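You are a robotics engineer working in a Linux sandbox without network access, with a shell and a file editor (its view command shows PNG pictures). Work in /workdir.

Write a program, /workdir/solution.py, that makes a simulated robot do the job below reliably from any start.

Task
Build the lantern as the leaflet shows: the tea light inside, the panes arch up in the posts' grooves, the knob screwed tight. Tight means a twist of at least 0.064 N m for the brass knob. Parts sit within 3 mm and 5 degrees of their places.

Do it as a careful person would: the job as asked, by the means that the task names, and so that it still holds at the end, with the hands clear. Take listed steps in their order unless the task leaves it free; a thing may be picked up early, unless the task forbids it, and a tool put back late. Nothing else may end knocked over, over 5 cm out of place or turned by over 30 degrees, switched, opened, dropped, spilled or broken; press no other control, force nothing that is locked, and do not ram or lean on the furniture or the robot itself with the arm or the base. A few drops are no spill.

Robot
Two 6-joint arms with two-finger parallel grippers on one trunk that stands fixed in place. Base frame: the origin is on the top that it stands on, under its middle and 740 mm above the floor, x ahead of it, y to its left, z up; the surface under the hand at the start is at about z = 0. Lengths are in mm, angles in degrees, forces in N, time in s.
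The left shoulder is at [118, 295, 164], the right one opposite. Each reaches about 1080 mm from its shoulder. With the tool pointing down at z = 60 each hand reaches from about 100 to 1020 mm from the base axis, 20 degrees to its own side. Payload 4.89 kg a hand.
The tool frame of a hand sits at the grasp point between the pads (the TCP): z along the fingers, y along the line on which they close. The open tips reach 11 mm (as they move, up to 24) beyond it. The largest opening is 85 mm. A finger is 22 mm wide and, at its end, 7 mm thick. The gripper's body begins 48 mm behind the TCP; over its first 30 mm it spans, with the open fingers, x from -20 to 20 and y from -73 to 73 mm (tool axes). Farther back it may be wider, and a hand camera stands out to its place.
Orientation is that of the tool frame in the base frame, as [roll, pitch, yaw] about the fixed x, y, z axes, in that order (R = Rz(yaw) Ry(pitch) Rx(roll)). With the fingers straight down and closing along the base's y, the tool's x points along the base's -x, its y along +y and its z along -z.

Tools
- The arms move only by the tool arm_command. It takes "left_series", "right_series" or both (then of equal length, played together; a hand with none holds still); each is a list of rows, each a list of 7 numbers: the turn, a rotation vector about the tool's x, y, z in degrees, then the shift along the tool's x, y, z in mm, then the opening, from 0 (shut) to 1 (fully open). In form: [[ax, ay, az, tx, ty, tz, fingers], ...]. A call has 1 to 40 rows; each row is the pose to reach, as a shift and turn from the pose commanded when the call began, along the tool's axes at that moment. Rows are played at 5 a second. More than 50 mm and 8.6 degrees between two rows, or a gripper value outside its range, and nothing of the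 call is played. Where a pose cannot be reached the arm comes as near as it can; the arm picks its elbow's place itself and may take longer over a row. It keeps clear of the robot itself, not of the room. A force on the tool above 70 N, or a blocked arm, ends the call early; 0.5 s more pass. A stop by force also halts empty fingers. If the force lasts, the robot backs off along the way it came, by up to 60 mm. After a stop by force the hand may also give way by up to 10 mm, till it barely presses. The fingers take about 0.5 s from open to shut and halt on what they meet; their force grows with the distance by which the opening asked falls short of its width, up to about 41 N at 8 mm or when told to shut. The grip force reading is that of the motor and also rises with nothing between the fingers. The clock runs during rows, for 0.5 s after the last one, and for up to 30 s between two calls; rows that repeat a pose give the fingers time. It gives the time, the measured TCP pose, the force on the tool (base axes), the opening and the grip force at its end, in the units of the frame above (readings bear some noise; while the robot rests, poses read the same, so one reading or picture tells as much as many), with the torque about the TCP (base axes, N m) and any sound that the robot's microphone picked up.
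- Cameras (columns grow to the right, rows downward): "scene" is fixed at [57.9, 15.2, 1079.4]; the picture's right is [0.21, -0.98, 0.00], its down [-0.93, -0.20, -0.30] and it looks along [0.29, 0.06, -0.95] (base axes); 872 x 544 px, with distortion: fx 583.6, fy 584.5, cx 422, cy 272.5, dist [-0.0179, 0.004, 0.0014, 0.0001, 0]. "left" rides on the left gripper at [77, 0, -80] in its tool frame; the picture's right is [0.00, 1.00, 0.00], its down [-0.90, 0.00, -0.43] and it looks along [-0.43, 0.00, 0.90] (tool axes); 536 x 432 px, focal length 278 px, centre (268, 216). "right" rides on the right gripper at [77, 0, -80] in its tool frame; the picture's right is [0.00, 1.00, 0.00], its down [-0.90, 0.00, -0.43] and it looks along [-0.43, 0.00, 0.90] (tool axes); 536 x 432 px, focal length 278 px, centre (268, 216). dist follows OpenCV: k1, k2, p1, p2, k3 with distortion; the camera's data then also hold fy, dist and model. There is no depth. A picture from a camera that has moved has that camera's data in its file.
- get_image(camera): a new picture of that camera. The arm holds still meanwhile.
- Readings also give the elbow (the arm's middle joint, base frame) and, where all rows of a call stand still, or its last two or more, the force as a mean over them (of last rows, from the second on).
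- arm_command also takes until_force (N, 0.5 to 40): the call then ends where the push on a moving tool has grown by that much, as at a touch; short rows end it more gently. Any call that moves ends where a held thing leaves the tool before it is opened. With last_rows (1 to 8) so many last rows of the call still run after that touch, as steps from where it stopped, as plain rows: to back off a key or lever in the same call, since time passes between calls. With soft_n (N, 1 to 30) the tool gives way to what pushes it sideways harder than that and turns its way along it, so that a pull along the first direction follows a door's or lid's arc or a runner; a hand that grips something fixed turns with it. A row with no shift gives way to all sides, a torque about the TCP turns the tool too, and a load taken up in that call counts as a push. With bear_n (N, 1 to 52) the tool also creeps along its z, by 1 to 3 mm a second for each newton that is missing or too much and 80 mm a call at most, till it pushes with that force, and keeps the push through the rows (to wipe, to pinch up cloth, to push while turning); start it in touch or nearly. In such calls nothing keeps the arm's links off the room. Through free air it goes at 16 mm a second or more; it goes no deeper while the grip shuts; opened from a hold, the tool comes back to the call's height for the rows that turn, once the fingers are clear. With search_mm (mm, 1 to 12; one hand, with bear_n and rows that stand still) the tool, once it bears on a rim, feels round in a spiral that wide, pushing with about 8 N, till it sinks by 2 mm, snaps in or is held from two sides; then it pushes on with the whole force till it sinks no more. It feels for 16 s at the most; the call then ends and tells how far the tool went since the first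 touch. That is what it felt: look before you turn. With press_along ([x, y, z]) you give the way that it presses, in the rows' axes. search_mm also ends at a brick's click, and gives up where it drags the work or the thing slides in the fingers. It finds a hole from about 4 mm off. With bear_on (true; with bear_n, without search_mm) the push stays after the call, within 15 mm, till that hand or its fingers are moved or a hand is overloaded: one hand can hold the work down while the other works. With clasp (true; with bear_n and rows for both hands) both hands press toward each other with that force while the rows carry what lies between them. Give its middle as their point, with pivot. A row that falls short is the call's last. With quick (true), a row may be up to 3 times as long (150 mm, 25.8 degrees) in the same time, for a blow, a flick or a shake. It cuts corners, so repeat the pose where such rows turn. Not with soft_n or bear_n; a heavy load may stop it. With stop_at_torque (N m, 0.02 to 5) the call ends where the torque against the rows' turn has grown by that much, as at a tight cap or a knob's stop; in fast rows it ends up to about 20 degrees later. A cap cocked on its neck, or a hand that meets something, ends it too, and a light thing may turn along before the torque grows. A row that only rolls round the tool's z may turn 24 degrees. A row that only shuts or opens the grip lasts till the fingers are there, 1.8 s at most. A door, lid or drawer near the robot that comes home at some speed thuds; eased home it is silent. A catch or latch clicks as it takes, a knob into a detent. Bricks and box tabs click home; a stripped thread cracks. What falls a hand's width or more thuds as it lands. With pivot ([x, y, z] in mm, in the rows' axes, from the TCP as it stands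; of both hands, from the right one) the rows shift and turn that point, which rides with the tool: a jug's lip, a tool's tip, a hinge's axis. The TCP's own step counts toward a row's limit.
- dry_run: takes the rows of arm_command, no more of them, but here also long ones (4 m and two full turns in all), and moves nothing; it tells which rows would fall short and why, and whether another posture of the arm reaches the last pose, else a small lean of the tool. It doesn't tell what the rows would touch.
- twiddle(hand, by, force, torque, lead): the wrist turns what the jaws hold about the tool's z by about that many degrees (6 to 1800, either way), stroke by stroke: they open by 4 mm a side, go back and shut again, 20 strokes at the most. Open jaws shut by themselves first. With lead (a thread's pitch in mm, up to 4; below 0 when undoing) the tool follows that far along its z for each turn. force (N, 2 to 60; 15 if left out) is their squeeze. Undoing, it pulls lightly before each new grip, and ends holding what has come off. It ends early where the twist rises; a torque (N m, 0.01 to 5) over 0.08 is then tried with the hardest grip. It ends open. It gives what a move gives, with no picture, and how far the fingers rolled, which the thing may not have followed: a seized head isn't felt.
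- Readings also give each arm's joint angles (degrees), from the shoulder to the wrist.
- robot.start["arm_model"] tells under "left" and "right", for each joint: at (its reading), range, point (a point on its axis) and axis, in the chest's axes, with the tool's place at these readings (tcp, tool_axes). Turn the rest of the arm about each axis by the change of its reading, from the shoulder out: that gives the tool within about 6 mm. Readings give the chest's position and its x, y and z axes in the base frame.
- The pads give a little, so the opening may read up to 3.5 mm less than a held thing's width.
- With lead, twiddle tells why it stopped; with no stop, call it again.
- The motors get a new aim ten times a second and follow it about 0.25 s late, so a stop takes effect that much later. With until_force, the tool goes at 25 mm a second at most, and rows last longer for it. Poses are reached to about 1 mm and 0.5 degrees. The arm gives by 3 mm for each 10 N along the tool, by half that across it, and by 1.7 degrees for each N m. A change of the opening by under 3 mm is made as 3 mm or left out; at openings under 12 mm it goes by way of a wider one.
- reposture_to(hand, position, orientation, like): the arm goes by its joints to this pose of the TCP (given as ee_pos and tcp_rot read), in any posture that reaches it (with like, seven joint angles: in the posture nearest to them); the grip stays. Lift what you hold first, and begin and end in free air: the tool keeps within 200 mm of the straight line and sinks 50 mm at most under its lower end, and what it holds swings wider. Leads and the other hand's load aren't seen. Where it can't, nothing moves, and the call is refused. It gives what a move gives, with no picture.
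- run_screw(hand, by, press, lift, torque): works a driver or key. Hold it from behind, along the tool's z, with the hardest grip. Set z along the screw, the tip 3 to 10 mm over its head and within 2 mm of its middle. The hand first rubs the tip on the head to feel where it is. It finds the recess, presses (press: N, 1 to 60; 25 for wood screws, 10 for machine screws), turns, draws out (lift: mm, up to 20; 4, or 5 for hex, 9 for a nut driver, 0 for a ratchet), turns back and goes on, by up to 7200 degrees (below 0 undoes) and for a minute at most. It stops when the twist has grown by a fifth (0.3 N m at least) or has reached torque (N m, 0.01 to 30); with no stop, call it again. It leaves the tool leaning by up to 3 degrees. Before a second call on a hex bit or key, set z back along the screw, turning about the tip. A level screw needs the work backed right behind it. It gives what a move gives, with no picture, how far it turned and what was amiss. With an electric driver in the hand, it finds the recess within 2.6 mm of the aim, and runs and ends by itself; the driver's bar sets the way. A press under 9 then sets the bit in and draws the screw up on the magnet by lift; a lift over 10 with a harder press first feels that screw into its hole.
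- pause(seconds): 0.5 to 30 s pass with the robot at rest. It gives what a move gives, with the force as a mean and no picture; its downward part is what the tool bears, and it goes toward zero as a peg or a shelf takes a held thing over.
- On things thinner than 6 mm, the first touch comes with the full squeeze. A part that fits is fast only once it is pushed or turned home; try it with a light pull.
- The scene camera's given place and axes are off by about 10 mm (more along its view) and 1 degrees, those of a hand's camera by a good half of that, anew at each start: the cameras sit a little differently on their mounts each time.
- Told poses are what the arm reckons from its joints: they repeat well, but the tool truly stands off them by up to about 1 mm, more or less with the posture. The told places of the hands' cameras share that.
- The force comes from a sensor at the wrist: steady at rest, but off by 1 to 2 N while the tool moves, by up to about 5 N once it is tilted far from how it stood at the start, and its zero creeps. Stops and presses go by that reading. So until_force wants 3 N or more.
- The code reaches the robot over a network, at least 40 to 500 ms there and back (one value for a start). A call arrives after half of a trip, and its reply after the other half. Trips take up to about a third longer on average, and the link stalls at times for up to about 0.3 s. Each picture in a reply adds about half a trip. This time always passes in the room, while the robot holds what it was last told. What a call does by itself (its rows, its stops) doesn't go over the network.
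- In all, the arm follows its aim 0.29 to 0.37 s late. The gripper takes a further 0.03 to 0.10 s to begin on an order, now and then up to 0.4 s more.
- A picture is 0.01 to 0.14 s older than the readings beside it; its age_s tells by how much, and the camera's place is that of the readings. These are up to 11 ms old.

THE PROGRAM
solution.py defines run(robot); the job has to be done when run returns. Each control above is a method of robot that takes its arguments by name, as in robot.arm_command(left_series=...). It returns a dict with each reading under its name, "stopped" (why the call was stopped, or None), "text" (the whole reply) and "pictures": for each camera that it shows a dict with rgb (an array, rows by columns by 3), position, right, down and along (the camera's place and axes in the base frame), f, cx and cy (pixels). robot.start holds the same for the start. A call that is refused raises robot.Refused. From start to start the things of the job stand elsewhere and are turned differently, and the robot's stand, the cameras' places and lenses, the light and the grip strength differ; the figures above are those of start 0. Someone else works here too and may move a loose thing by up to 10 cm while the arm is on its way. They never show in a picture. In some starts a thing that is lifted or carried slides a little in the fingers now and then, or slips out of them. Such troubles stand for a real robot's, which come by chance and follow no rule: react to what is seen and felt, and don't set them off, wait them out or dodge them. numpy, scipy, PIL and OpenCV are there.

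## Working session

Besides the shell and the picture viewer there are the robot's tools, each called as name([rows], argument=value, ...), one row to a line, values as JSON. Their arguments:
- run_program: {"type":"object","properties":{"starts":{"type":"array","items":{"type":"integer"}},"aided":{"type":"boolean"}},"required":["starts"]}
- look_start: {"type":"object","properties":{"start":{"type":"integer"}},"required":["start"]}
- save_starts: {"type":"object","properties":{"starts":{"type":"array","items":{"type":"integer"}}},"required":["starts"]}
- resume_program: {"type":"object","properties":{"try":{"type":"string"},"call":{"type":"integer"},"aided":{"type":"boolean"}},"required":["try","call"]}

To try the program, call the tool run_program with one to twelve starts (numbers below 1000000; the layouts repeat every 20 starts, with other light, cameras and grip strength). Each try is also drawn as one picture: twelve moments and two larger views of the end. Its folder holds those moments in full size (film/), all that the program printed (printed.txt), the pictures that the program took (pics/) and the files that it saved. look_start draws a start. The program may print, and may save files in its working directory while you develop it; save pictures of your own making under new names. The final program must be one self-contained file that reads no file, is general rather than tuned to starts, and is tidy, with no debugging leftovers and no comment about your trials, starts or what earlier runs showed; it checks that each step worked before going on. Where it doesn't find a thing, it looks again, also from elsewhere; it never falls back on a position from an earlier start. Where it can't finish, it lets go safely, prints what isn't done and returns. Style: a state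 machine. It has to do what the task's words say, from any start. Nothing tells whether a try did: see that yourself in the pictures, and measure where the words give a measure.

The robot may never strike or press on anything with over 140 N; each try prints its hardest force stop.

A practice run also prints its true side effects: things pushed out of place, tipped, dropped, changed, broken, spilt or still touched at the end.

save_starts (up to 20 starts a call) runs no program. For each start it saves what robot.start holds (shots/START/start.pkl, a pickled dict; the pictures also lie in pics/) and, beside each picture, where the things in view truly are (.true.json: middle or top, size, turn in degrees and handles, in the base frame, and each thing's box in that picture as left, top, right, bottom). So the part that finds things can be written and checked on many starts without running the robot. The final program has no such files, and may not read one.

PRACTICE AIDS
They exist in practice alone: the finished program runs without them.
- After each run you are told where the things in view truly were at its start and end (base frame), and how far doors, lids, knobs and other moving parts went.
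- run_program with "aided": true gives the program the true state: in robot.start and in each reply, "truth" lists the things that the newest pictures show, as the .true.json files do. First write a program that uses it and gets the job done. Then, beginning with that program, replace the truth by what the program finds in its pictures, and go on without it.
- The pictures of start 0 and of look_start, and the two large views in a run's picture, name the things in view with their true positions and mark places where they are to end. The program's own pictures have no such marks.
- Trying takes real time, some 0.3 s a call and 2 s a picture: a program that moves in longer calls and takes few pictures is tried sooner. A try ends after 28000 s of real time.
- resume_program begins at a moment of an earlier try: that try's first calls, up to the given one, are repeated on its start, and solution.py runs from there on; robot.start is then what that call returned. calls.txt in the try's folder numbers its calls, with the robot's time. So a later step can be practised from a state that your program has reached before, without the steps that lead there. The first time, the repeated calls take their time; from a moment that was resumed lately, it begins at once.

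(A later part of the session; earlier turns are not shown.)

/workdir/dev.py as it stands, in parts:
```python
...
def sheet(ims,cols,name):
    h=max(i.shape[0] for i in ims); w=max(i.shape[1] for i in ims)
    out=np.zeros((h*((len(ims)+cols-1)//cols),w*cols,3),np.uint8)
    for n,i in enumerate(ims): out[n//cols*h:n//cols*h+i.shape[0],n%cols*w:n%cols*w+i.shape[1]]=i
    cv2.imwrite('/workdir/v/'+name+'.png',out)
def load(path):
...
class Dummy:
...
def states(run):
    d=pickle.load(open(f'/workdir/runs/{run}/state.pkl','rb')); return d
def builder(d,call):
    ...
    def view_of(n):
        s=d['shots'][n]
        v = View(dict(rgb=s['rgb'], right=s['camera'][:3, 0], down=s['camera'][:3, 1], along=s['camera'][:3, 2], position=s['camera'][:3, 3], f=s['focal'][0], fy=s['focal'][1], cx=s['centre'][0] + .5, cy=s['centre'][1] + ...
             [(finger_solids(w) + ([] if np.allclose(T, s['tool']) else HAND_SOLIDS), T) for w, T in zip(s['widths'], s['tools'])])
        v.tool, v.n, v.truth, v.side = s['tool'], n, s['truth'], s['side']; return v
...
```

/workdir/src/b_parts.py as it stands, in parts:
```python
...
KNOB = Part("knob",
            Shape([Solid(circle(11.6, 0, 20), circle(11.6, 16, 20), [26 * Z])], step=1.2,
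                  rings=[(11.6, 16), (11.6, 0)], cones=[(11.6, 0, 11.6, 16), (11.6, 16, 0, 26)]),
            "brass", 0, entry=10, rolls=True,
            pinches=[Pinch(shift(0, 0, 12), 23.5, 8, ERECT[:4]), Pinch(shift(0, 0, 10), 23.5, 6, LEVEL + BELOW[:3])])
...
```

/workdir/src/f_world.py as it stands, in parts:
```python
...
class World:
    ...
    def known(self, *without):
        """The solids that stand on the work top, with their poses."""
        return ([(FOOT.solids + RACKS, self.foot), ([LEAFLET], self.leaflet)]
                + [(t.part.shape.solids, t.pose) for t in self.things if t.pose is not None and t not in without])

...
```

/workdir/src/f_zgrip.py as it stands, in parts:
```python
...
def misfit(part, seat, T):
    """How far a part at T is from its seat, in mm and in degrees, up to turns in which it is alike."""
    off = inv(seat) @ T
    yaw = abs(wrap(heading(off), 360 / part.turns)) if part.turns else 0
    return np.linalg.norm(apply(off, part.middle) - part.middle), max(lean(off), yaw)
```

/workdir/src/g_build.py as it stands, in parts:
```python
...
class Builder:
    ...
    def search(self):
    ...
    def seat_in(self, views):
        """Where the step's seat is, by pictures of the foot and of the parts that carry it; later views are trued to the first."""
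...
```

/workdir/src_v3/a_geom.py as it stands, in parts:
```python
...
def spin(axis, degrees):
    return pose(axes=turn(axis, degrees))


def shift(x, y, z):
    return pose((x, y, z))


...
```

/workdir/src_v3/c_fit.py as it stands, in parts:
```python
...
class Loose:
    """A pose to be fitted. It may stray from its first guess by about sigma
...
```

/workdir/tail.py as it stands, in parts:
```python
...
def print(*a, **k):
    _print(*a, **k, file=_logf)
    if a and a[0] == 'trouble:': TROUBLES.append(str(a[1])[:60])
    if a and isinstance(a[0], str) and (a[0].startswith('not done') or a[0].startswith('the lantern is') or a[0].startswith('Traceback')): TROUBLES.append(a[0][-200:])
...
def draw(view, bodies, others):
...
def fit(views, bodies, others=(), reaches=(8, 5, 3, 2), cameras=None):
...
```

View /workdir/v/a.png

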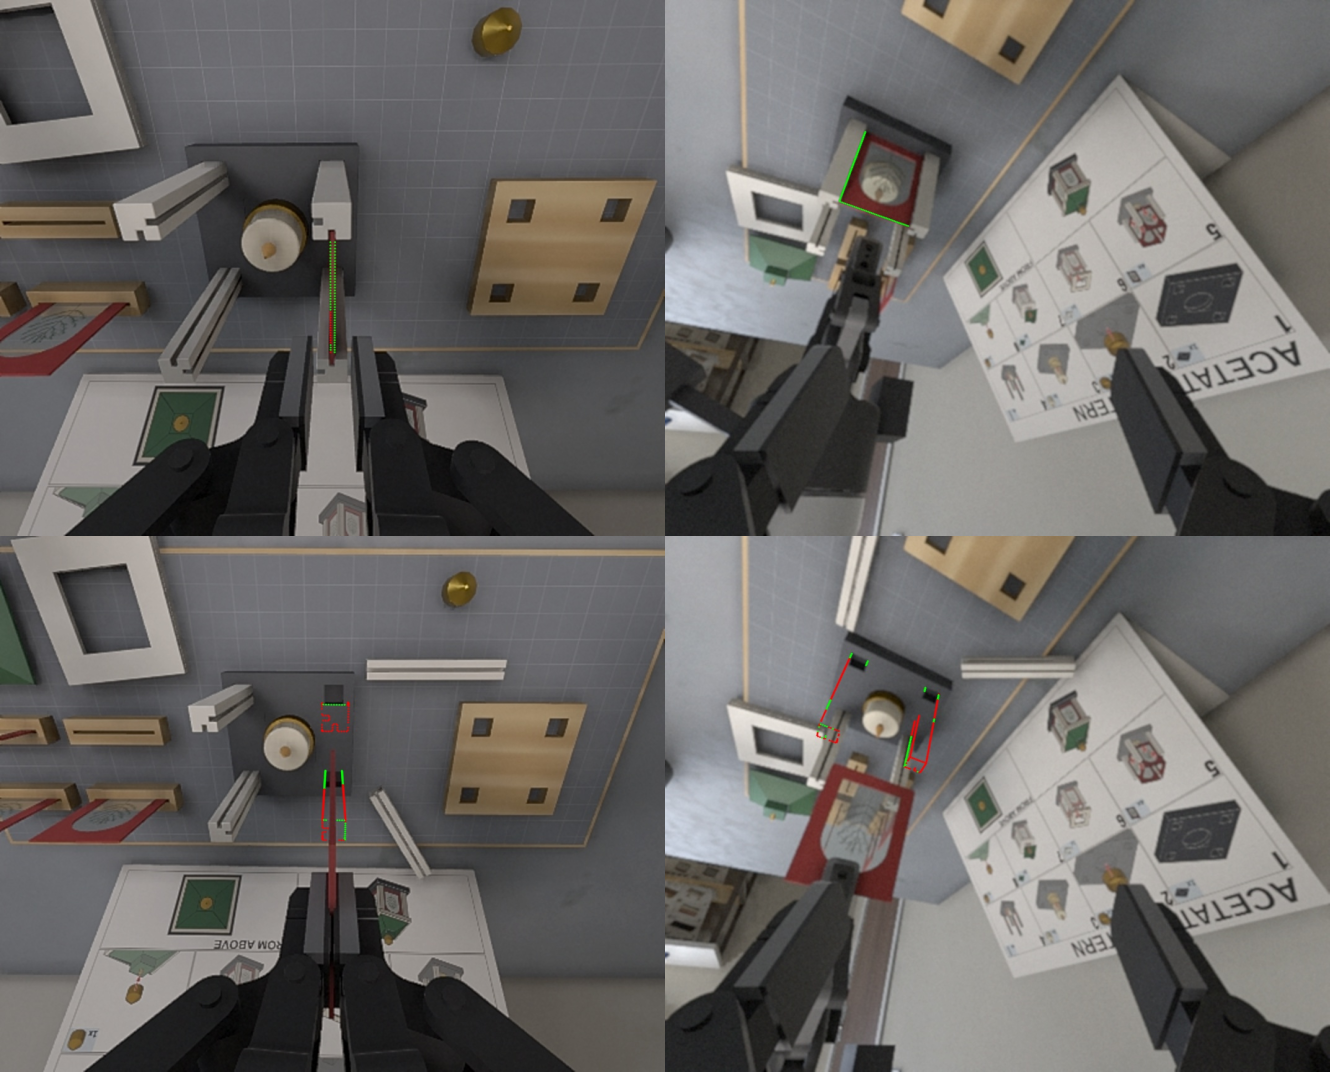

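```bash
cd /workdir; cat > t32.py <<'EOF'
# replay of verify on saved pictures
from dev import *
import os
def cases(runs):
    for run in runs:
        d=states(run)
        for c,(nm,_,n) in sorted(d['saved'].items()):
            if nm=='verify' and n<len(d['shots']):
                b=builder(d,c); views=[b.view_of(n)]+([b.view_of(n+1)] if b.watched else [])
                yield run,c,b,views
if __name__=='__main__':
  out=[]
  for run,c,b,views in cases([os.path.basename(r) for r in sorted(glob.glob('runs/'+sys.argv[1]))]):
    th=b.thing; th.pose=None; part=th.part; seat=b.seat_in(views); known=b.world.known()
    def test(S):
        tight=Loose(S,(.5,.5,.6,.3,.3,.5),shape=part.shape); fit(views,[tight],known,reaches=(2,2))
        loose=Loose(S,(1.5,1.5,2,1,1,1.5),shape=part.shape); fit(views,[loose],known,reaches=(4,3,2,2))
        return (tight.support,tight.seen,*misfit(part,S,tight.pose),loose.support,*misfit(part,S,loose.pose))
    out.append((run,c,part.name,[test(seat@D) for D in (np.eye(4),shift(0,0,-4),shift(0,4,0),spin(Z,6),shift(0,0,-8))]))
  pickle.dump(out,open('/tmp/ver_%s.pkl'%sys.argv[2],'wb'))
EOF
(timeout 550 python3 t32.py "020_start2[0-5]" a &) ; timeout 550 python3 t32.py "020_start[23][6-9]" b; sleep 20; python3 - <<'EOF'
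import pickle,numpy as np
np.set_printoptions(precision=2,suppress=True,linewidth=170)
o=pickle.load(open('/tmp/ver_a.pkl','rb'))+pickle.load(open('/tmp/ver_b.pkl','rb'))
for name in dict.fromkeys(x[2] for x in o):
    a=np.array([x[3] for x in o if x[2]==name and not (x[0]=='020_start23' and x[1]>300)])
    print(name,len(a))
    for k,lab in enumerate(('true','z+4','y4','yaw6','z+8')):
        print('  ',lab,'tight sup',np.percentile(a[:,k,0],[0,10,50,100]),'dist',np.percentile(a[:,k,2],[0,50,100]),'| loose sup',np.percentile(a[:,k,4],[0,50,100]),'dist',np.percentile(a[:,k,5],[0,50,90,100]),'ang',np.percentile(a[:,k,6],[0,100]))
EOF
```

```text
candle holder 12
   true tight sup [0.81 0.84 0.89 0.97] dist [0.21 0.51 0.94] | loose sup [0.84 0.89 0.95] dist [0.72 0.99 1.56 1.57] ang [0.49 2.53]
   z+4 tight sup [0.39 0.42 0.53 0.92] dist [0.46 1.23 2.65] | loose sup [0.53 0.61 0.95] dist [1.39 2.11 3.2  3.28] ang [1.37 2.61]
   y4 tight sup [0.32 0.37 0.43 0.48] dist [0.32 0.81 1.12] | loose sup [0.43 0.49 0.59] dist [1.31 2.49 2.76 2.86] ang [0.66 1.83]
   yaw6 tight sup [0.8  0.84 0.9  0.97] dist [0.19 0.51 0.95] | loose sup [0.84 0.9  0.96] dist [0.73 0.99 1.56 1.57] ang [0.48 2.53]
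   z+8 tight sup [0.18 0.23 0.3  0.48] dist [0.17 0.48 0.91] | loose sup [0.42 0.54 0.63] dist [3.47 5.18 5.57 5.77] ang [0.55 2.8 ]
tea light 12
   true tight sup [0.74 0.87 0.91 0.97] dist [0.34 0.59 1.  ] | loose sup [0.73 0.92 0.98] dist [0.35 0.69 0.97 1.07] ang [0.02 0.93]
   z+4 tight sup [0.47 0.48 0.57 0.76] dist [0.59 1.39 2.63] | loose sup [0.75 0.92 0.98] dist [3.94 4.27 4.49 4.69] ang [0.03 0.93]
   y4 tight sup [0.29 0.32 0.33 0.48] dist [0.22 0.79 1.31] | loose sup [0.29 0.74 0.97] dist [1.21 3.59 4.01 4.12] ang [0.04 0.95]
   yaw6 tight sup [0.75 0.87 0.91 0.97] dist [0.34 0.59 1.  ] | loose sup [0.74 0.92 0.98] dist [0.35 0.7  0.97 1.07] ang [0.03 0.93]
   z+8 tight sup [0.35 0.36 0.5  0.56] dist [0.17 0.52 0.7 ] | loose sup [0.5  0.68 0.94] dist [0.8  6.3  8.18 8.29] ang [0.09 0.81]
post 48
   true tight sup [0.84 0.88 0.94 0.99] dist [0.09 0.39 1.33] | loose sup [0.85 0.94 1.  ] dist [0.17 0.49 0.95 1.69] ang [0.15 1.52]
   z+4 tight sup [0.73 0.77 0.84 0.9 ] dist [0.12 0.47 0.91] | loose sup [0.8  0.91 0.99] dist [0.49 3.84 4.27 4.92] ang [0.15 2.08]
   y4 tight sup [0.11 0.17 0.41 0.99] dist [0.12 1.07 3.67] | loose sup [0.19 0.65 1.  ] dist [0.69 3.59 4.2  4.83] ang [ 0.06 18.38]
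   yaw6 tight sup [0.58 0.72 0.83 0.99] dist [0.24 0.71 2.02] | loose sup [0.79 0.94 0.99] dist [0.13 0.47 1.01 1.82] ang [1.17 6.65]
   z+8 tight sup [0.72 0.74 0.82 0.86] dist [0.15 0.42 1.26] | loose sup [0.72 0.83 0.9 ] dist [0.39 1.57 2.68 3.19] ang [0.05 2.43]
pane 45
   true tight sup [0.71 0.8  0.95 1.  ] dist [0.29 0.96 1.75] | loose sup [0.8  0.95 1.  ] dist [0.59 1.44 2.12 4.92] ang [0.09 1.66]
   z+4 tight sup [0.46 0.74 0.95 1.  ] dist [0.3  1.92 2.93] | loose sup [0.77 0.96 1.  ] dist [0.93 2.7  3.25 3.55] ang [0.09 1.16]
   y4 tight sup [0.11 0.16 0.43 0.92] dist [0.02 1.01 2.77] | loose sup [0.41 0.74 0.99] dist [0.82 3.92 5.07 5.66] ang [0.26 5.96]
   yaw6 tight sup [0.33 0.43 0.53 0.73] dist [0.07 0.27 1.04] | loose sup [0.47 0.72 0.99] dist [0.54 1.65 3.37 4.18] ang [0.67 6.28]
   z+8 tight sup [0.43 0.49 0.53 0.69] dist [0.03 0.21 0.69] | loose sup [0.51 0.96 1.  ] dist [0.41 6.57 7.14 7.49] ang [0.09 1.25]
frame 11
   true tight sup [0.93 0.93 0.95 0.96] dist [0.33 0.87 1.43] | loose sup [0.93 0.95 0.96] dist [0.34 0.88 1.4  1.46] ang [0.07 1.82]
   z+4 tight sup [0.36 0.36 0.5  0.95] dist [0.56 2.03 4.28] | loose sup [0.93 0.95 0.97] dist [3.99 4.21 4.6  4.61] ang [0.07 1.82]
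   y4 tight sup [0.39 0.46 0.53 0.8 ] dist [0.52 0.98 2.13] | loose sup [0.54 0.94 0.96] dist [0.93 4.56 4.75 4.98] ang [0.1  1.82]
   yaw6 tight sup [0.29 0.29 0.33 0.48] dist [0.06 0.32 0.83] | loose sup [0.9  0.95 0.96] dist [0.44 0.88 1.4  1.46] ang [4.85 7.81]
   z+8 tight sup [0.25 0.26 0.3  0.37] dist [0.3  1.13 2.21] | loose sup [0.33 0.52 0.79] dist [0.68 5.75 7.14 8.05] ang [0.84 4.38]
roof 11
   true tight sup [0.79 0.79 0.83 0.9 ] dist [0.37 0.62 1.22] | loose sup [0.74 0.83 0.92] dist [0.39 0.67 1.27 1.29] ang [0.22 0.91]
   z+4 tight sup [0.3  0.37 0.56 0.79] dist [0.53 1.38 2.76] | loose sup [0.74 0.83 0.92] dist [2.92 3.52 3.61 3.72] ang [0.23 0.92]
   y4 tight sup [0.3  0.32 0.39 0.66] dist [0.23 1.31 2.25] | loose sup [0.36 0.45 0.92] dist [0.48 1.91 4.29 4.41] ang [0.2  2.28]
   yaw6 tight sup [0.33 0.35 0.4  0.5 ] dist [0.09 0.35 0.56] | loose sup [0.73 0.83 0.87] dist [0.52 0.73 1.25 1.27] ang [5.51 6.4 ]
   z+8 tight sup [0.15 0.19 0.27 0.55] dist [0.43 0.9  1.26] | loose sup [0.3  0.81 0.92] dist [1.1  6.96 7.5  7.53] ang [0.23 1.78]
knob 11
   true tight sup [0.82 0.86 0.9  0.95] dist [0.38 0.68 0.82] | loose sup [0.85 0.91 0.96] dist [0.56 1.78 2.1  2.13] ang [0.13 0.69]
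   z+4 tight sup [0.33 0.33 0.46 0.9 ] dist [0.45 1.22 1.98] | loose sup [0.86 0.92 0.96] dist [3.75 4.92 5.5  5.54] ang [0.24 0.75]
   y4 tight sup [0.08 0.14 0.31 0.41] dist [0.05 0.26 0.47] | loose sup [0.26 0.32 0.96] dist [0.37 0.88 4.54 4.9 ] ang [0.04 0.5 ]
   yaw6 tight sup [0.82 0.86 0.9  0.95] dist [0.38 0.68 0.82] | loose sup [0.85 0.91 0.95] dist [0.56 1.78 2.12 2.13] ang [0.08 0.68]
   z+8 tight sup [0.13 0.18 0.36 0.69] dist [0.12 0.49 0.82] | loose sup [0.27 0.47 0.77] dist [0.74 1.43 2.25 6.59] ang [0.08 0.45]
```

```bash
cd /workdir; python3 - <<'EOF'
import re,glob,numpy as np
S=[]
for f in glob.glob('runs/0[12]*/log.txt')+glob.glob('runs/01[5-8]*/printed.txt'):
    for l in open(f):
        m=re.search(r'fit seat_in pic (\S+) .* sup ([\d.]+)/(\d+)',l)
        if m: S.append((float(m[2]),int(m[3]),f.split('/')[1],m[1]))
S.sort(); print(len(S)); print(S[:40])
EOF
for s in 20 26 28; do echo == $s; grep -A40 "^trouble" runs/020_start$s/log.txt | grep -vE "fit |true-held" | cut -c1-150 | head -60; done
```

```text
2752
[(0.04, 275, '016_start5', '122'), (0.05, 269, '015_start0', '106'), (0.07, 281, '019_start10', '131'), (0.08, 322, '015_start15', '108'), (0.09, 133, '015_start15', '108'), (0.1, 262, '015_start8', '109'), (0.11, 122, '016_start5', '122'), (0.11, 173, '015_start5', '126'), (0.11, 242, '020_start29', '114'), (0.11, 257, '020_start22', '107'), (0.12, 265, '016_start19', '108'), (0.12, 268, '015_start5', '126'), (0.13, 118, '020_start20', '108'), (0.13, 320, '020_start26', '114'), (0.14, 170, '020_start22', '107'), (0.14, 545, '018_start3', '184'), (0.15, 157, '015_start8', '109'), (0.15, 167, '015_start1', '106'), (0.15, 262, '019_start9', '120'), (0.16, 255, '020_start27', '106'), (0.17, 189, '020_start39', '108'), (0.18, 171, '020_start21',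 '106'), (0.19, 309, '016_start5', '139'), (0.21, 134, '015_start14', '106'), (0.21, 375, '020_start23', '90'), (0.21, 475, '018_start3', '186'), (0.24, 289, '020_start20', '108'), (0.25, 4, '020_start27', '104'), (0.25, 12, '016_start19', '106'), (0.25, 171, '020_start23', '86'), (0.25, 203, '020_start23', '88'), (0.25, 416, '020_start23', '90'), (0.27, 354, '020_start23', '88'), (0.28, 190, '015_start0', '106'), (0.28, 205, '016_start19', '108'), (0.29, 118, '015_start18', '106'), (0.29, 124, '020_start25', '110'), (0.3, 193, '016_start6', '110'), (0.3, 371, '020_start25', '110'), (0.32, 317, '019_start10', '131')]
== 20
trouble: stopped in row 5 (left hand): the held thing left the tool; the commanded pose is now the measured one
[recover] call 207 t=375 post left
[find] call 210 t=380 post left
   at [374.3 304.3  69. ] lean 0.0 yaw 0.0 []
[find_in_rack] call 210 t=380 post left
   at [373.84 303.22  68.54] lean 0.0 yaw 89.4 []
[approach] call 213 t=382 post left
[grasp] call 215 t=385 post left
[carry] call 219 t=392 post left
[insert] call 221 t=398 post left
insert post [0 0] above 13.89 [-0.6  0.3  0.1]
insert post [0.6 0. ] above 15.09 [0.  0.8 0.8]
insert post [0.  0.6] above 14.29 [-0.7  0.1  0.8]
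insert post [-0.6  0. ] above 13.99 [-0.4  0.4  0.3]
insert post [-0.  -0.6] above -0.11 [ 0.1 -0.2  0.9]
[release] call 242 t=430 post left
   at [424.53  14.52  73.49] lean 0.2 yaw 89.9 []
[verify] call 244 t=434 post left
seated post [-0.41  0.07 -0.73  0.08  0.03 -0.36] 0.88 365 0.8 0.4
[choose] call 246 t=434 post left
[find] call 246 t=434 pane left
   at [ 378.97 -110.15   61.  ] lean 0.0 yaw 89.8 []
[find_in_rack] call 246 t=434 pane left
   at [ 379.69 -110.54   60.38] lean 0.0 yaw 90.0 []
[approach] call 251 t=442 pane right
[grasp] call 253 t=447 pane right
[carry] call 257 t=455 pane right
[insert] call 259 t=460 pane right
== 26
trouble: stopped in row 11 (left hand): the held thing left the tool; the commanded pose is now the measured one
[recover] call 162 t=259 post left
[find] call 164 t=262 post left
   at [328.95 123.44  69.  ] lean 0.0 yaw 0.0 []
[find_in_rack] call 164 t=262 post left
   at [328.95 123.44  69.  ] lean 0.0 yaw 0.0 []
[search] call 167 t=264 post left
   at [351.09 164.1   31.24] lean 0.0 yaw 0.0 []
[examine] call 170 t=266 post left
   cpu 15.2
   at [332.6  132.8   80.67] lean 0.2 yaw 152.8 []
[approach] call 180 t=294 post left
[grasp] call 182 t=303 post left
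[carry] call 186 t=311 post left
[insert] call 189 t=320 post left
insert post [0 0] above 14.88 [ 0.3 -0.5  0.7]
insert post [0.6 0. ] above 14.88 [ 0.2 -0.8  0.8]
insert post [0.  0.6] above 15.68 [-0.2 -0.2  0.8]
insert post [-0.6  0. ] above 15.18 [-0.1 -0.2  1.2]
insert post [-0.  -0.6] above 15.58 [-0.4 -0.5  0.8]
insert post [0 0] above 0.21 [-0.6 -0.4  0.8]
[release] call 215 t=354 post left
   at [245.25 -55.51  73.62] lean 0.3 yaw -89.6 []
[verify] call 217 t=358 post left
seated post [ 0.08  0.79 -0.13  0.3   0.13  1.16] 0.88 424 0.5 1.2
[choose] call 219 t=358 post left
[find] call 219 t=358 post left
   at [275.35  85.18  69.  ] lean 0.0 yaw 0.2 []
[find_in_rack] call 219 t=358 post left
== 28
trouble: stopped in row 1 (left hand): the held thing left the tool; the commanded pose is now the measured one
[recover] call 85 t=132 candle holder left
[find] call 88 t=137 candle holder left
   at [204.32 310.87  19.  ] lean 0.0 yaw 0.0 []
[search] call 88 t=137 candle holder left
   at [201.85 313.16   9.  ] lean 0.0 yaw 0.0 []
[examine] call 91 t=138 candle holder left
   dry: left hand would fall short: row 3 (row 3: the arm would meet the robot's body; short by 3.0 mm and 1.0 degrees; no clear posture reaches the l
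   cpu 23.2
   at [203.41 311.67  11.55] lean 0.8 yaw 78.1 []
[approach] call 102 t=168 candle holder left
   dry: right hand would fall short: row 7, 8, 9, 10, 11 (row 7: the arm would meet the other arm; short by 124.0 mm and 40.0 degrees; no clear postur
   dry: right hand would fall short: row 6, 7, 8, 9, 10, 11 (row 6: the arm would meet the other arm; short by 18.0 mm and 2.0 degrees; no clear postu
   dry: right hand would fall short: row 6, 7, 8, 9, 10, 11 (row 6: the arm would meet the other arm; short by 22.0 mm and 3.0 degrees; no clear postu
   dry: right hand would fall short: row 6, 7, 8, 9, 10, 11 (row 6: the arm would meet the other arm; short by 63.0 mm and 8.0 degrees; no clear postu
   dry: right hand would fall short: row 7, 8, 9, 10, 11 (row 7: the arm would meet the other arm; short by 123.0 mm and 18.0 degrees; no clear postur
   dry: right hand would fall short: row 6, 7, 8, 9, 10, 11 (row 6: the arm would meet the other arm; short by 20.0 mm and 3.0 degrees; no clear postu
   dry: right hand would fall short: row 7, 8, 9, 10, 11, 12 (row 7: the arm would meet the other arm; short by 24.0 mm and 9.0 degrees; no clear post
   dry: right hand would fall short: row 7, 8, 9, 10, 11 (row 7: the arm would meet the other arm; short by 123.0 mm and 43.0 degrees; no clear postur
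   cpu 8.2
[grasp] call 115 t=201 candle holder left
[carry] call 119 t=207 candle holder left
[insert] call 122 t=216 candle holder left
insert candle holder [0 0] above 0.38 [-0.2  0.3 -0.9]
[release] call 131 t=226 candle holder left
   at [384.77  56.22  32.39] lean 0.0 yaw 0.2 []
[verify] call 133 t=230 candle holder left
seated candle holder [ 0.27  0.18  0.72 -0.1  -0.58 -0.  ] 0.9 215 0.8 0.6
[choose] call 135 t=230 candle holder left
[find] call 135 t=230 tea light left
[search] call 135 t=230 tea light left
   cpu 3.4
   at [258.33 227.24  36.01] lean 0.0 yaw -1.3 []
--
trouble: stopped in row 5 (right hand): the held thing left the tool; the commanded pose is now the measured one
[recover] call 436 t=693 roof right
[find] call 439 t=698 roof right
   at [ 526.01 -221.1    38.  ] lean 0.0 yaw 0.0 []
[search] call 439 t=698 roof right
   at [ 523.89 -221.13   28.  ] lean 0.0 yaw 0.0 []
[examine] call 442 t=700 roof right
   cpu 17.0
   at [ 535.58 -220.82   34.06] lean 12.1 yaw -2.2 []
[approach] call 452 t=726 roof right
[grasp] call 454 t=737 roof right
[carry] call 458 t=743 roof right
[insert] call 460 t=747 roof right
insert roof [0 0] above -0.43 [-0.1  0.   0.7]
[release] call 469 t=759 roof right
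   at [384.01  56.07 160.49] lean 0.2 yaw 0.8 []
[verify] call 471 t=762 roof right
seated roof [ 0.2   0.1  -0.46  0.02  0.05  0.27] 0.8 557 0.5 0.3
[choose] call 473 t=762 roof right
[find] call 473 t=762 knob right
   cpu 5.5
   at [285.35  95.26  22.7 ] lean 0.1 yaw -117.5 []
[approach] call 481 t=780 knob left
   cpu 6.1
[grasp] call 483 t=793 knob left
[carry] call 487 t=800 knob left
```

```bash
cd /workdir; python3 - <<'EOF'
import re,glob,numpy as np,collections
S=collections.defaultdict(list)
for f in glob.glob('runs/0[12]*/log.txt')+glob.glob('runs/01[5-8]*/printed.txt'):
    last=None
    for l in open(f):
        m=re.match(r'\[(\w+)\] call \d+ t=\d+ (.*) (left|right)',l)
        if m: st=(m[1],m[2])
        m=re.search(r'fit seat_in pic (\S+) .* sup ([\d.]+)/(\d+)',l)
        if m:
            S[st+(last==m[1],)].append((float(m[2]),int(m[3]),f.split('/')[1][4:],m[1])); last=m[1]
for k in sorted(S,key=lambda k:k[1]): print(k,len(S[k]),[s[:3] for s in sorted(S[k])[:8]])
EOF
grep -A400 "^\[carry\] call 487" runs/020_start28/log.txt | grep -vE "fit |true-held" | cut -c1-170 | head -50;  grep -B8 -A3 "^\[put_down\]" runs/020_start2[01]/log.txt | cut -c1-170
```

```text
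('insert', 'candle holder', False) 78 [(0.9, 597, 'start26'), (0.91, 638, 'start13'), (0.92, 560, 'start1'), (0.93, 533, 'start5'), (0.93, 539, 'start1'), (0.93, 582, 'start26'), (0.93, 604, 'start25'), (0.93, 619, 'start6')]
('verify', 'candle holder', False) 39 [(0.86, 780, 'start1'), (0.87, 732, 'start24'), (0.88, 733, 'start26'), (0.88, 738, 'start25'), (0.89, 704, 'start5'), (0.89, 772, 'start6'), (0.89, 777, 'start13'), (0.89, 794, 'start23')]
('insert', 'frame', False) 64 [(0.69, 174, 'start1'), (0.75, 258, 'start10'), (0.77, 258, 'start10'), (0.78, 167, 'start19'), (0.8, 222, 'start21'), (0.8, 245, 'start21'), (0.81, 231, 'start24'), (0.81, 231, 'start24')]
('insert', 'frame', True) 256 [(0.25, 4, 'start27'), (0.25, 12, 'start19'), (0.33, 9, 'start20'), (0.45, 11, 'start5'), (0.5, 10, 'start9'), (0.56, 9, 'start5'), (0.58, 12, 'start22'), (0.62, 66, 'start21')]
('verify', 'frame', False) 32 [(0.52, 229, 'start1'), (0.6, 239, 'start19'), (0.62, 271, 'start21'), (0.68, 265, 'start14'), (0.68, 302, 'start24'), (0.7, 216, 'start10'), (0.7, 222, 'start15'), (0.71, 226, 'start0')]
('verify', 'frame', True) 128 [(0.04, 275, 'start5'), (0.05, 269, 'start0'), (0.07, 281, 'start10'), (0.08, 322, 'start15'), (0.09, 133, 'start15'), (0.1, 262, 'start8'), (0.11, 122, 'start5'), (0.11, 173, 'start5')]
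('insert', 'knob', False) 64 [(0.14, 545, 'start3'), (0.21, 475, 'start3'), (0.68, 133, 'start0'), (0.72, 129, 'start1'), (0.76, 140, 'start0'), (0.76, 142, 'start1'), (0.79, 473, 'start5'), (0.8, 470, 'start26')]
('verify', 'knob', False) 25 [(0.19, 309, 'start5'), (0.79, 311, 'start25'), (0.81, 311, 'start24'), (0.82, 310, 'start20'), (0.83, 310, 'start28'), (0.85, 310, 'start26'), (0.85, 311, 'start29'), (0.86, 310, 'start0')]
('insert', 'knob', True) 22 [(0.67, 461, 'start0'), (0.78, 468, 'start14'), (0.79, 463, 'start11'), (0.8, 461, 'start5'), (0.8, 471, 'start17'), (0.81, 466, 'start18'), (0.83, 509, 'start0'), (0.83, 530, 'start5')]
('verify', 'knob', True) 9 [(0.51, 310, 'start16'), (0.82, 310, 'start1'), (0.84, 310, 'start15'), (0.84, 310, 'start17'), (0.85, 310, 'start5'), (0.87, 284, 'start18'), (0.88, 304, 'start11'), (0.89, 285, 'start14')]
('insert', 'pane', False) 278 [(0.8, 297, 'start1'), (0.82, 301, 'start9'), (0.83, 256, 'start1'), (0.83, 318, 'start1'), (0.84, 239, 'start10'), (0.84, 271, 'start1'), (0.85, 295, 'start1'), (0.86, 255, 'start1')]
('insert', 'pane', True) 556 [(0.25, 171, 'start23'), (0.25, 203, 'start23'), (0.27, 354, 'start23'), (0.32, 378, 'start23'), (0.53, 277, 'start24'), (0.55, 287, 'start24'), (0.59, 286, 'start6'), (0.62, 296, 'start6')]
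('verify', 'pane', False) 138 [(0.65, 297, 'start1'), (0.66, 436, 'start23'), (0.75, 361, 'start20'), (0.76, 313, 'start1'), (0.76, 347, 'start1'), (0.77, 298, 'start20'), (0.77, 356, 'start1'), (0.78, 251, 'start0')]
('verify', 'pane', True) 276 [(0.21, 375, 'start23'), (0.25, 416, 'start23'), (0.58, 228, 'start9'), (0.6, 225, 'start5'), (0.62, 224, 'start5'), (0.62, 248, 'start25'), (0.67, 359, 'start29'), (0.68, 290, 'start22')]
('insert', 'post', False) 297 [(0.79, 475, 'start10'), (0.8, 506, 'start10'), (0.81, 393, 'start1'), (0.81, 508, 'start13'), (0.83, 475, 'start13'), (0.83, 517, 'start27'), (0.84, 377, 'start1'), (0.84, 394, 'start20')]
('verify', 'post', False) 145 [(0.72, 579, 'start10'), (0.76, 555, 'start1'), (0.77, 423, 'start1'), (0.77, 562, 'start1'), (0.77, 597, 'start13'), (0.78, 490, 'start29'), (0.79, 559, 'start0'), (0.8, 408, 'start20')]
('insert', 'roof', False) 62 [(0.7, 331, 'start19'), (0.76, 297, 'start28'), (0.77, 298, 'start20'), (0.77, 334, 'start0'), (0.79, 295, 'start5'), (0.8, 208, 'start9'), (0.81, 226, 'start0'), (0.81, 370, 'start1')]
('verify', 'roof', False) 31 [(0.58, 509, 'start21'), (0.58, 607, 'start28'), (0.6, 499, 'start29'), (0.6, 658, 'start12'), (0.62, 598, 'start10'), (0.64, 590, 'start1'), (0.66, 507, 'start5'), (0.66, 593, 'start20')]
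('insert', 'roof', True) 20 [(0.71, 298, 'start1'), (0.74, 295, 'start5'), (0.74, 337, 'start0'), (0.77, 375, 'start1'), (0.78, 375, 'start0'), (0.83, 300, 'start15'), (0.84, 298, 'start11'), (0.84, 333, 'start17')]
('verify', 'roof', True) 10 [(0.53, 660, 'start0'), (0.54, 662, 'start1'), (0.55, 573, 'start16'), (0.56, 574, 'start8'), (0.57, 659, 'start15'), (0.6, 661, 'start18'), (0.62, 661, 'start11'), (0.62, 661, 'start5')]
('insert', 'tea light', False) 74 [(0.91, 603, 'start27'), (0.91, 619, 'start27'), (0.92, 521, 'start5'), (0.92, 588, 'start14'), (0.93, 513, 'start23'), (0.93, 526, 'start20'), (0.93, 559, 'start39'), (0.93, 612, 'start1')]
('insert', 'tea light', True) 74 [(0.64, 138, 'start5'), (0.65, 137, 'start28'), (0.68, 134, 'start15'), (0.69, 134, 'start23'), (0.69, 136, 'start0'), (0.69, 137, 'start20'), (0.72, 137, 'start21'), (0.72, 138, 'start0')]
('verify', 'tea light', False) 37 [(0.9, 734, 'start27'), (0.91, 735, 'start14'), (0.92, 653, 'start1'), (0.93, 687, 'start11'), (0.93, 696, 'start19'), (0.94, 653, 'start0'), (0.94, 654, 'start5'), (0.94, 655, 'start23')]
('verify', 'tea light', True) 37 [(0.44, 225, 'start5'), (0.46, 225, 'start1'), (0.47, 225, 'start15'), (0.48, 224, 'start20'), (0.5, 221, 'start11'), (0.5, 223, 'start23'), (0.5, 224, 'start0'), (0.5, 225, 'start8')]
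[carry] call 487 t=800 knob left
[put_down] call 487 t=800 knob left
   cpu 41.4
trouble: no place to put the knob down
[recover] call 487 t=800 knob left
[carry] call 488 t=832 knob left
[put_down] call 488 t=832 knob left
   at [294.68 175.91  22.13] lean 0.3 yaw -179.9 []
[find] call 495 t=844 knob left
   cpu 5.1
   at [294.57 176.57  22.07] lean 0.0 yaw -137.8 []
[approach] call 501 t=852 knob left
[grasp] call 503 t=859 knob left
[carry] call 507 t=866 knob left
[insert] call 509 t=869 knob left
insert knob [0 0] above 6.41 [0.6 0.5 0.7]
[screw] call 518 t=879 knob left
   twiddle ['fingers rolled: 450.0', 'strokes: 4']
   twiddle ['fingers rolled: 450.0', 'strokes: 4']
   twiddle ['fingers rolled: 450.0', 'strokes: 4']
   twiddle ['fingers rolled: 450.0', 'strokes: 4']
   STOP twiddle the twist at the wrist rose to the torque asked for [384.6   55.6  206.88] []
   twiddle ['fingers rolled: 348.0', 'strokes: 5']
   STOP arm_command stopped in row 13 (left hand): the torque grew by the amount asked; the commanded pose is now the measured one [384.8   55.5  207.88] []
   torque stopped in row 13 (left hand): the torque grew by the amount asked; the commanded pose is now the measured one [0.05, 0.14, 0.02] [0.14, 0.0, -0.04] []
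[verify] call 539 t=1061 knob left
seated knob [-0.06  0.63  1.82  0.07 -0.12  0.  ] 0.96 116 1.9 0.1
[choose] call 540 t=1061 knob left
[finish] call 540 t=1061 knob left
the lantern is built
calls 542 pictures 142 cpu 200 real 2022
runs/020_start20/log.txt-   cpu 5.0
runs/020_start20/log.txt-   at [216.91 330.48  13.41] lean 0.1 yaw 0.0 []
runs/020_start20/log.txt-[approach] call 421 t=761 knob left
runs/020_start20/log.txt-   dry: right hand would fall short: row 6, 7, 8, 9, 10, 11 (row 6: the arm would meet the other arm; short by 63.0 mm and 3.0 degrees; no clear 
runs/020_start20/log.txt-   dry: right hand would fall short: row 6, 7, 8, 9, 10, 11 (row 6: the arm would meet the other arm; short by 42.0 mm and 12.0 degrees; no clear
runs/020_start20/log.txt-   cpu 3.8
runs/020_start20/log.txt-[grasp] call 427 t=776 knob left
runs/020_start20/log.txt-[carry] call 431 t=784 knob left
runs/020_start20/log.txt:[put_down] call 431 t=784 knob left
runs/020_start20/log.txt-     fit check_hold pic 121 [ 0.28  0.37  0.07 -0.01 -0.24 -0.  ] sup 0.91/80 sd [0.17 0.06 0.18 0.1  0.39 0.1 ]
runs/020_start20/log.txt-     fit check_hold pic 121 [ 0.13  0.35  0.25 -0.   -0.17  0.  ] sup 0.95/80 sd [0.25 0.07 0.27 0.1  0.4  0.1 ]
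runs/020_start20/log.txt-   at [295.56 195.32  22.92] lean 0.3 yaw 0.0 []
--
runs/020_start21/log.txt-   at [220.34 289.12  13.3 ] lean 0.0 yaw -116.9 []
runs/020_start21/log.txt-[approach] call 392 t=592 knob left
runs/020_start21/log.txt-   dry: right hand would fall short: row 6, 7, 8, 9, 10 (row 6: the arm would meet the other arm; short by 133.0 mm and 4.0 degrees; no clear pos
runs/020_start21/log.txt-   dry: right hand would fall short: row 8, 9, 10, 11 (row 8: the arm would meet the other arm; short by 78.0 mm and 0.0 degrees; no clear postur
runs/020_start21/log.txt-   dry: right hand would fall short: row 6, 7, 8, 9, 10 (row 6: the arm would meet the other arm; short by 112.0 mm and 1.0 degrees; no clear pos
runs/020_start21/log.txt-   cpu 4.8
runs/020_start21/log.txt-[grasp] call 399 t=606 knob left
runs/020_start21/log.txt-[carry] call 403 t=613 knob left
runs/020_start21/log.txt:[put_down] call 403 t=613 knob left
runs/020_start21/log.txt-     fit check_hold pic 119 [ 0.88  0.05  0.07 -0.    0.07 -0.  ] sup 0.99/73 sd [0.15 0.06 0.18 0.1  0.34 0.1 ]
runs/020_start21/log.txt-     fit check_hold pic 119 [ 0.84  0.05  0.14 -0.    0.06 -0.  ] sup 0.99/73 sd [0.22 0.06 0.28 0.1  0.34 0.1 ]
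runs/020_start21/log.txt-   at [295.38 194.76  24.66] lean 15.9 yaw 89.8 []
```

```bash
cd /workdir; cat > t33.py <<'EOF'
from t32 import *
ims=[]
for run,c,b,views in cases(['020_start28','020_start22','020_start20']):
    if b.thing.part is KNOB:
        th=b.thing; seat=b.seat_in(views); known=b.world.known(th)
        for sig,r in (((.5,.5,.3,.3,.3,.5),(2,2)),((1.5,1.5,2,1,1,1.5),(4,3,2,2))):
            body=Loose(seat,sig,shape=KNOB.shape); fit(views,[body],known,reaches=r); print(body.x,body.support,len(views))
            ims.append(draw(views[0],[body],k=8,crop=400,others=known))
sheet(ims,3,'a')
EOF
python3 t33.py
```

```text
[ 0.43  0.    0.23 -0.02 -0.04  0.  ] 0.9302325581395349 1
[-0.07  0.64  1.84  0.06 -0.1   0.  ] 0.9396551724137931 1
[ 0.47  0.23  0.14 -0.09  0.    0.  ] 0.8809523809523809 1
[ 0.23  0.27  0.69 -0.59 -0.02 -0.  ] 0.8837209302325582 1
[ 0.41  0.02  0.19 -0.02 -0.03  0.  ] 0.8809523809523809 1
[-0.13  0.78  1.96 -0.13 -0.57  0.  ] 0.9310344827586207 1
```

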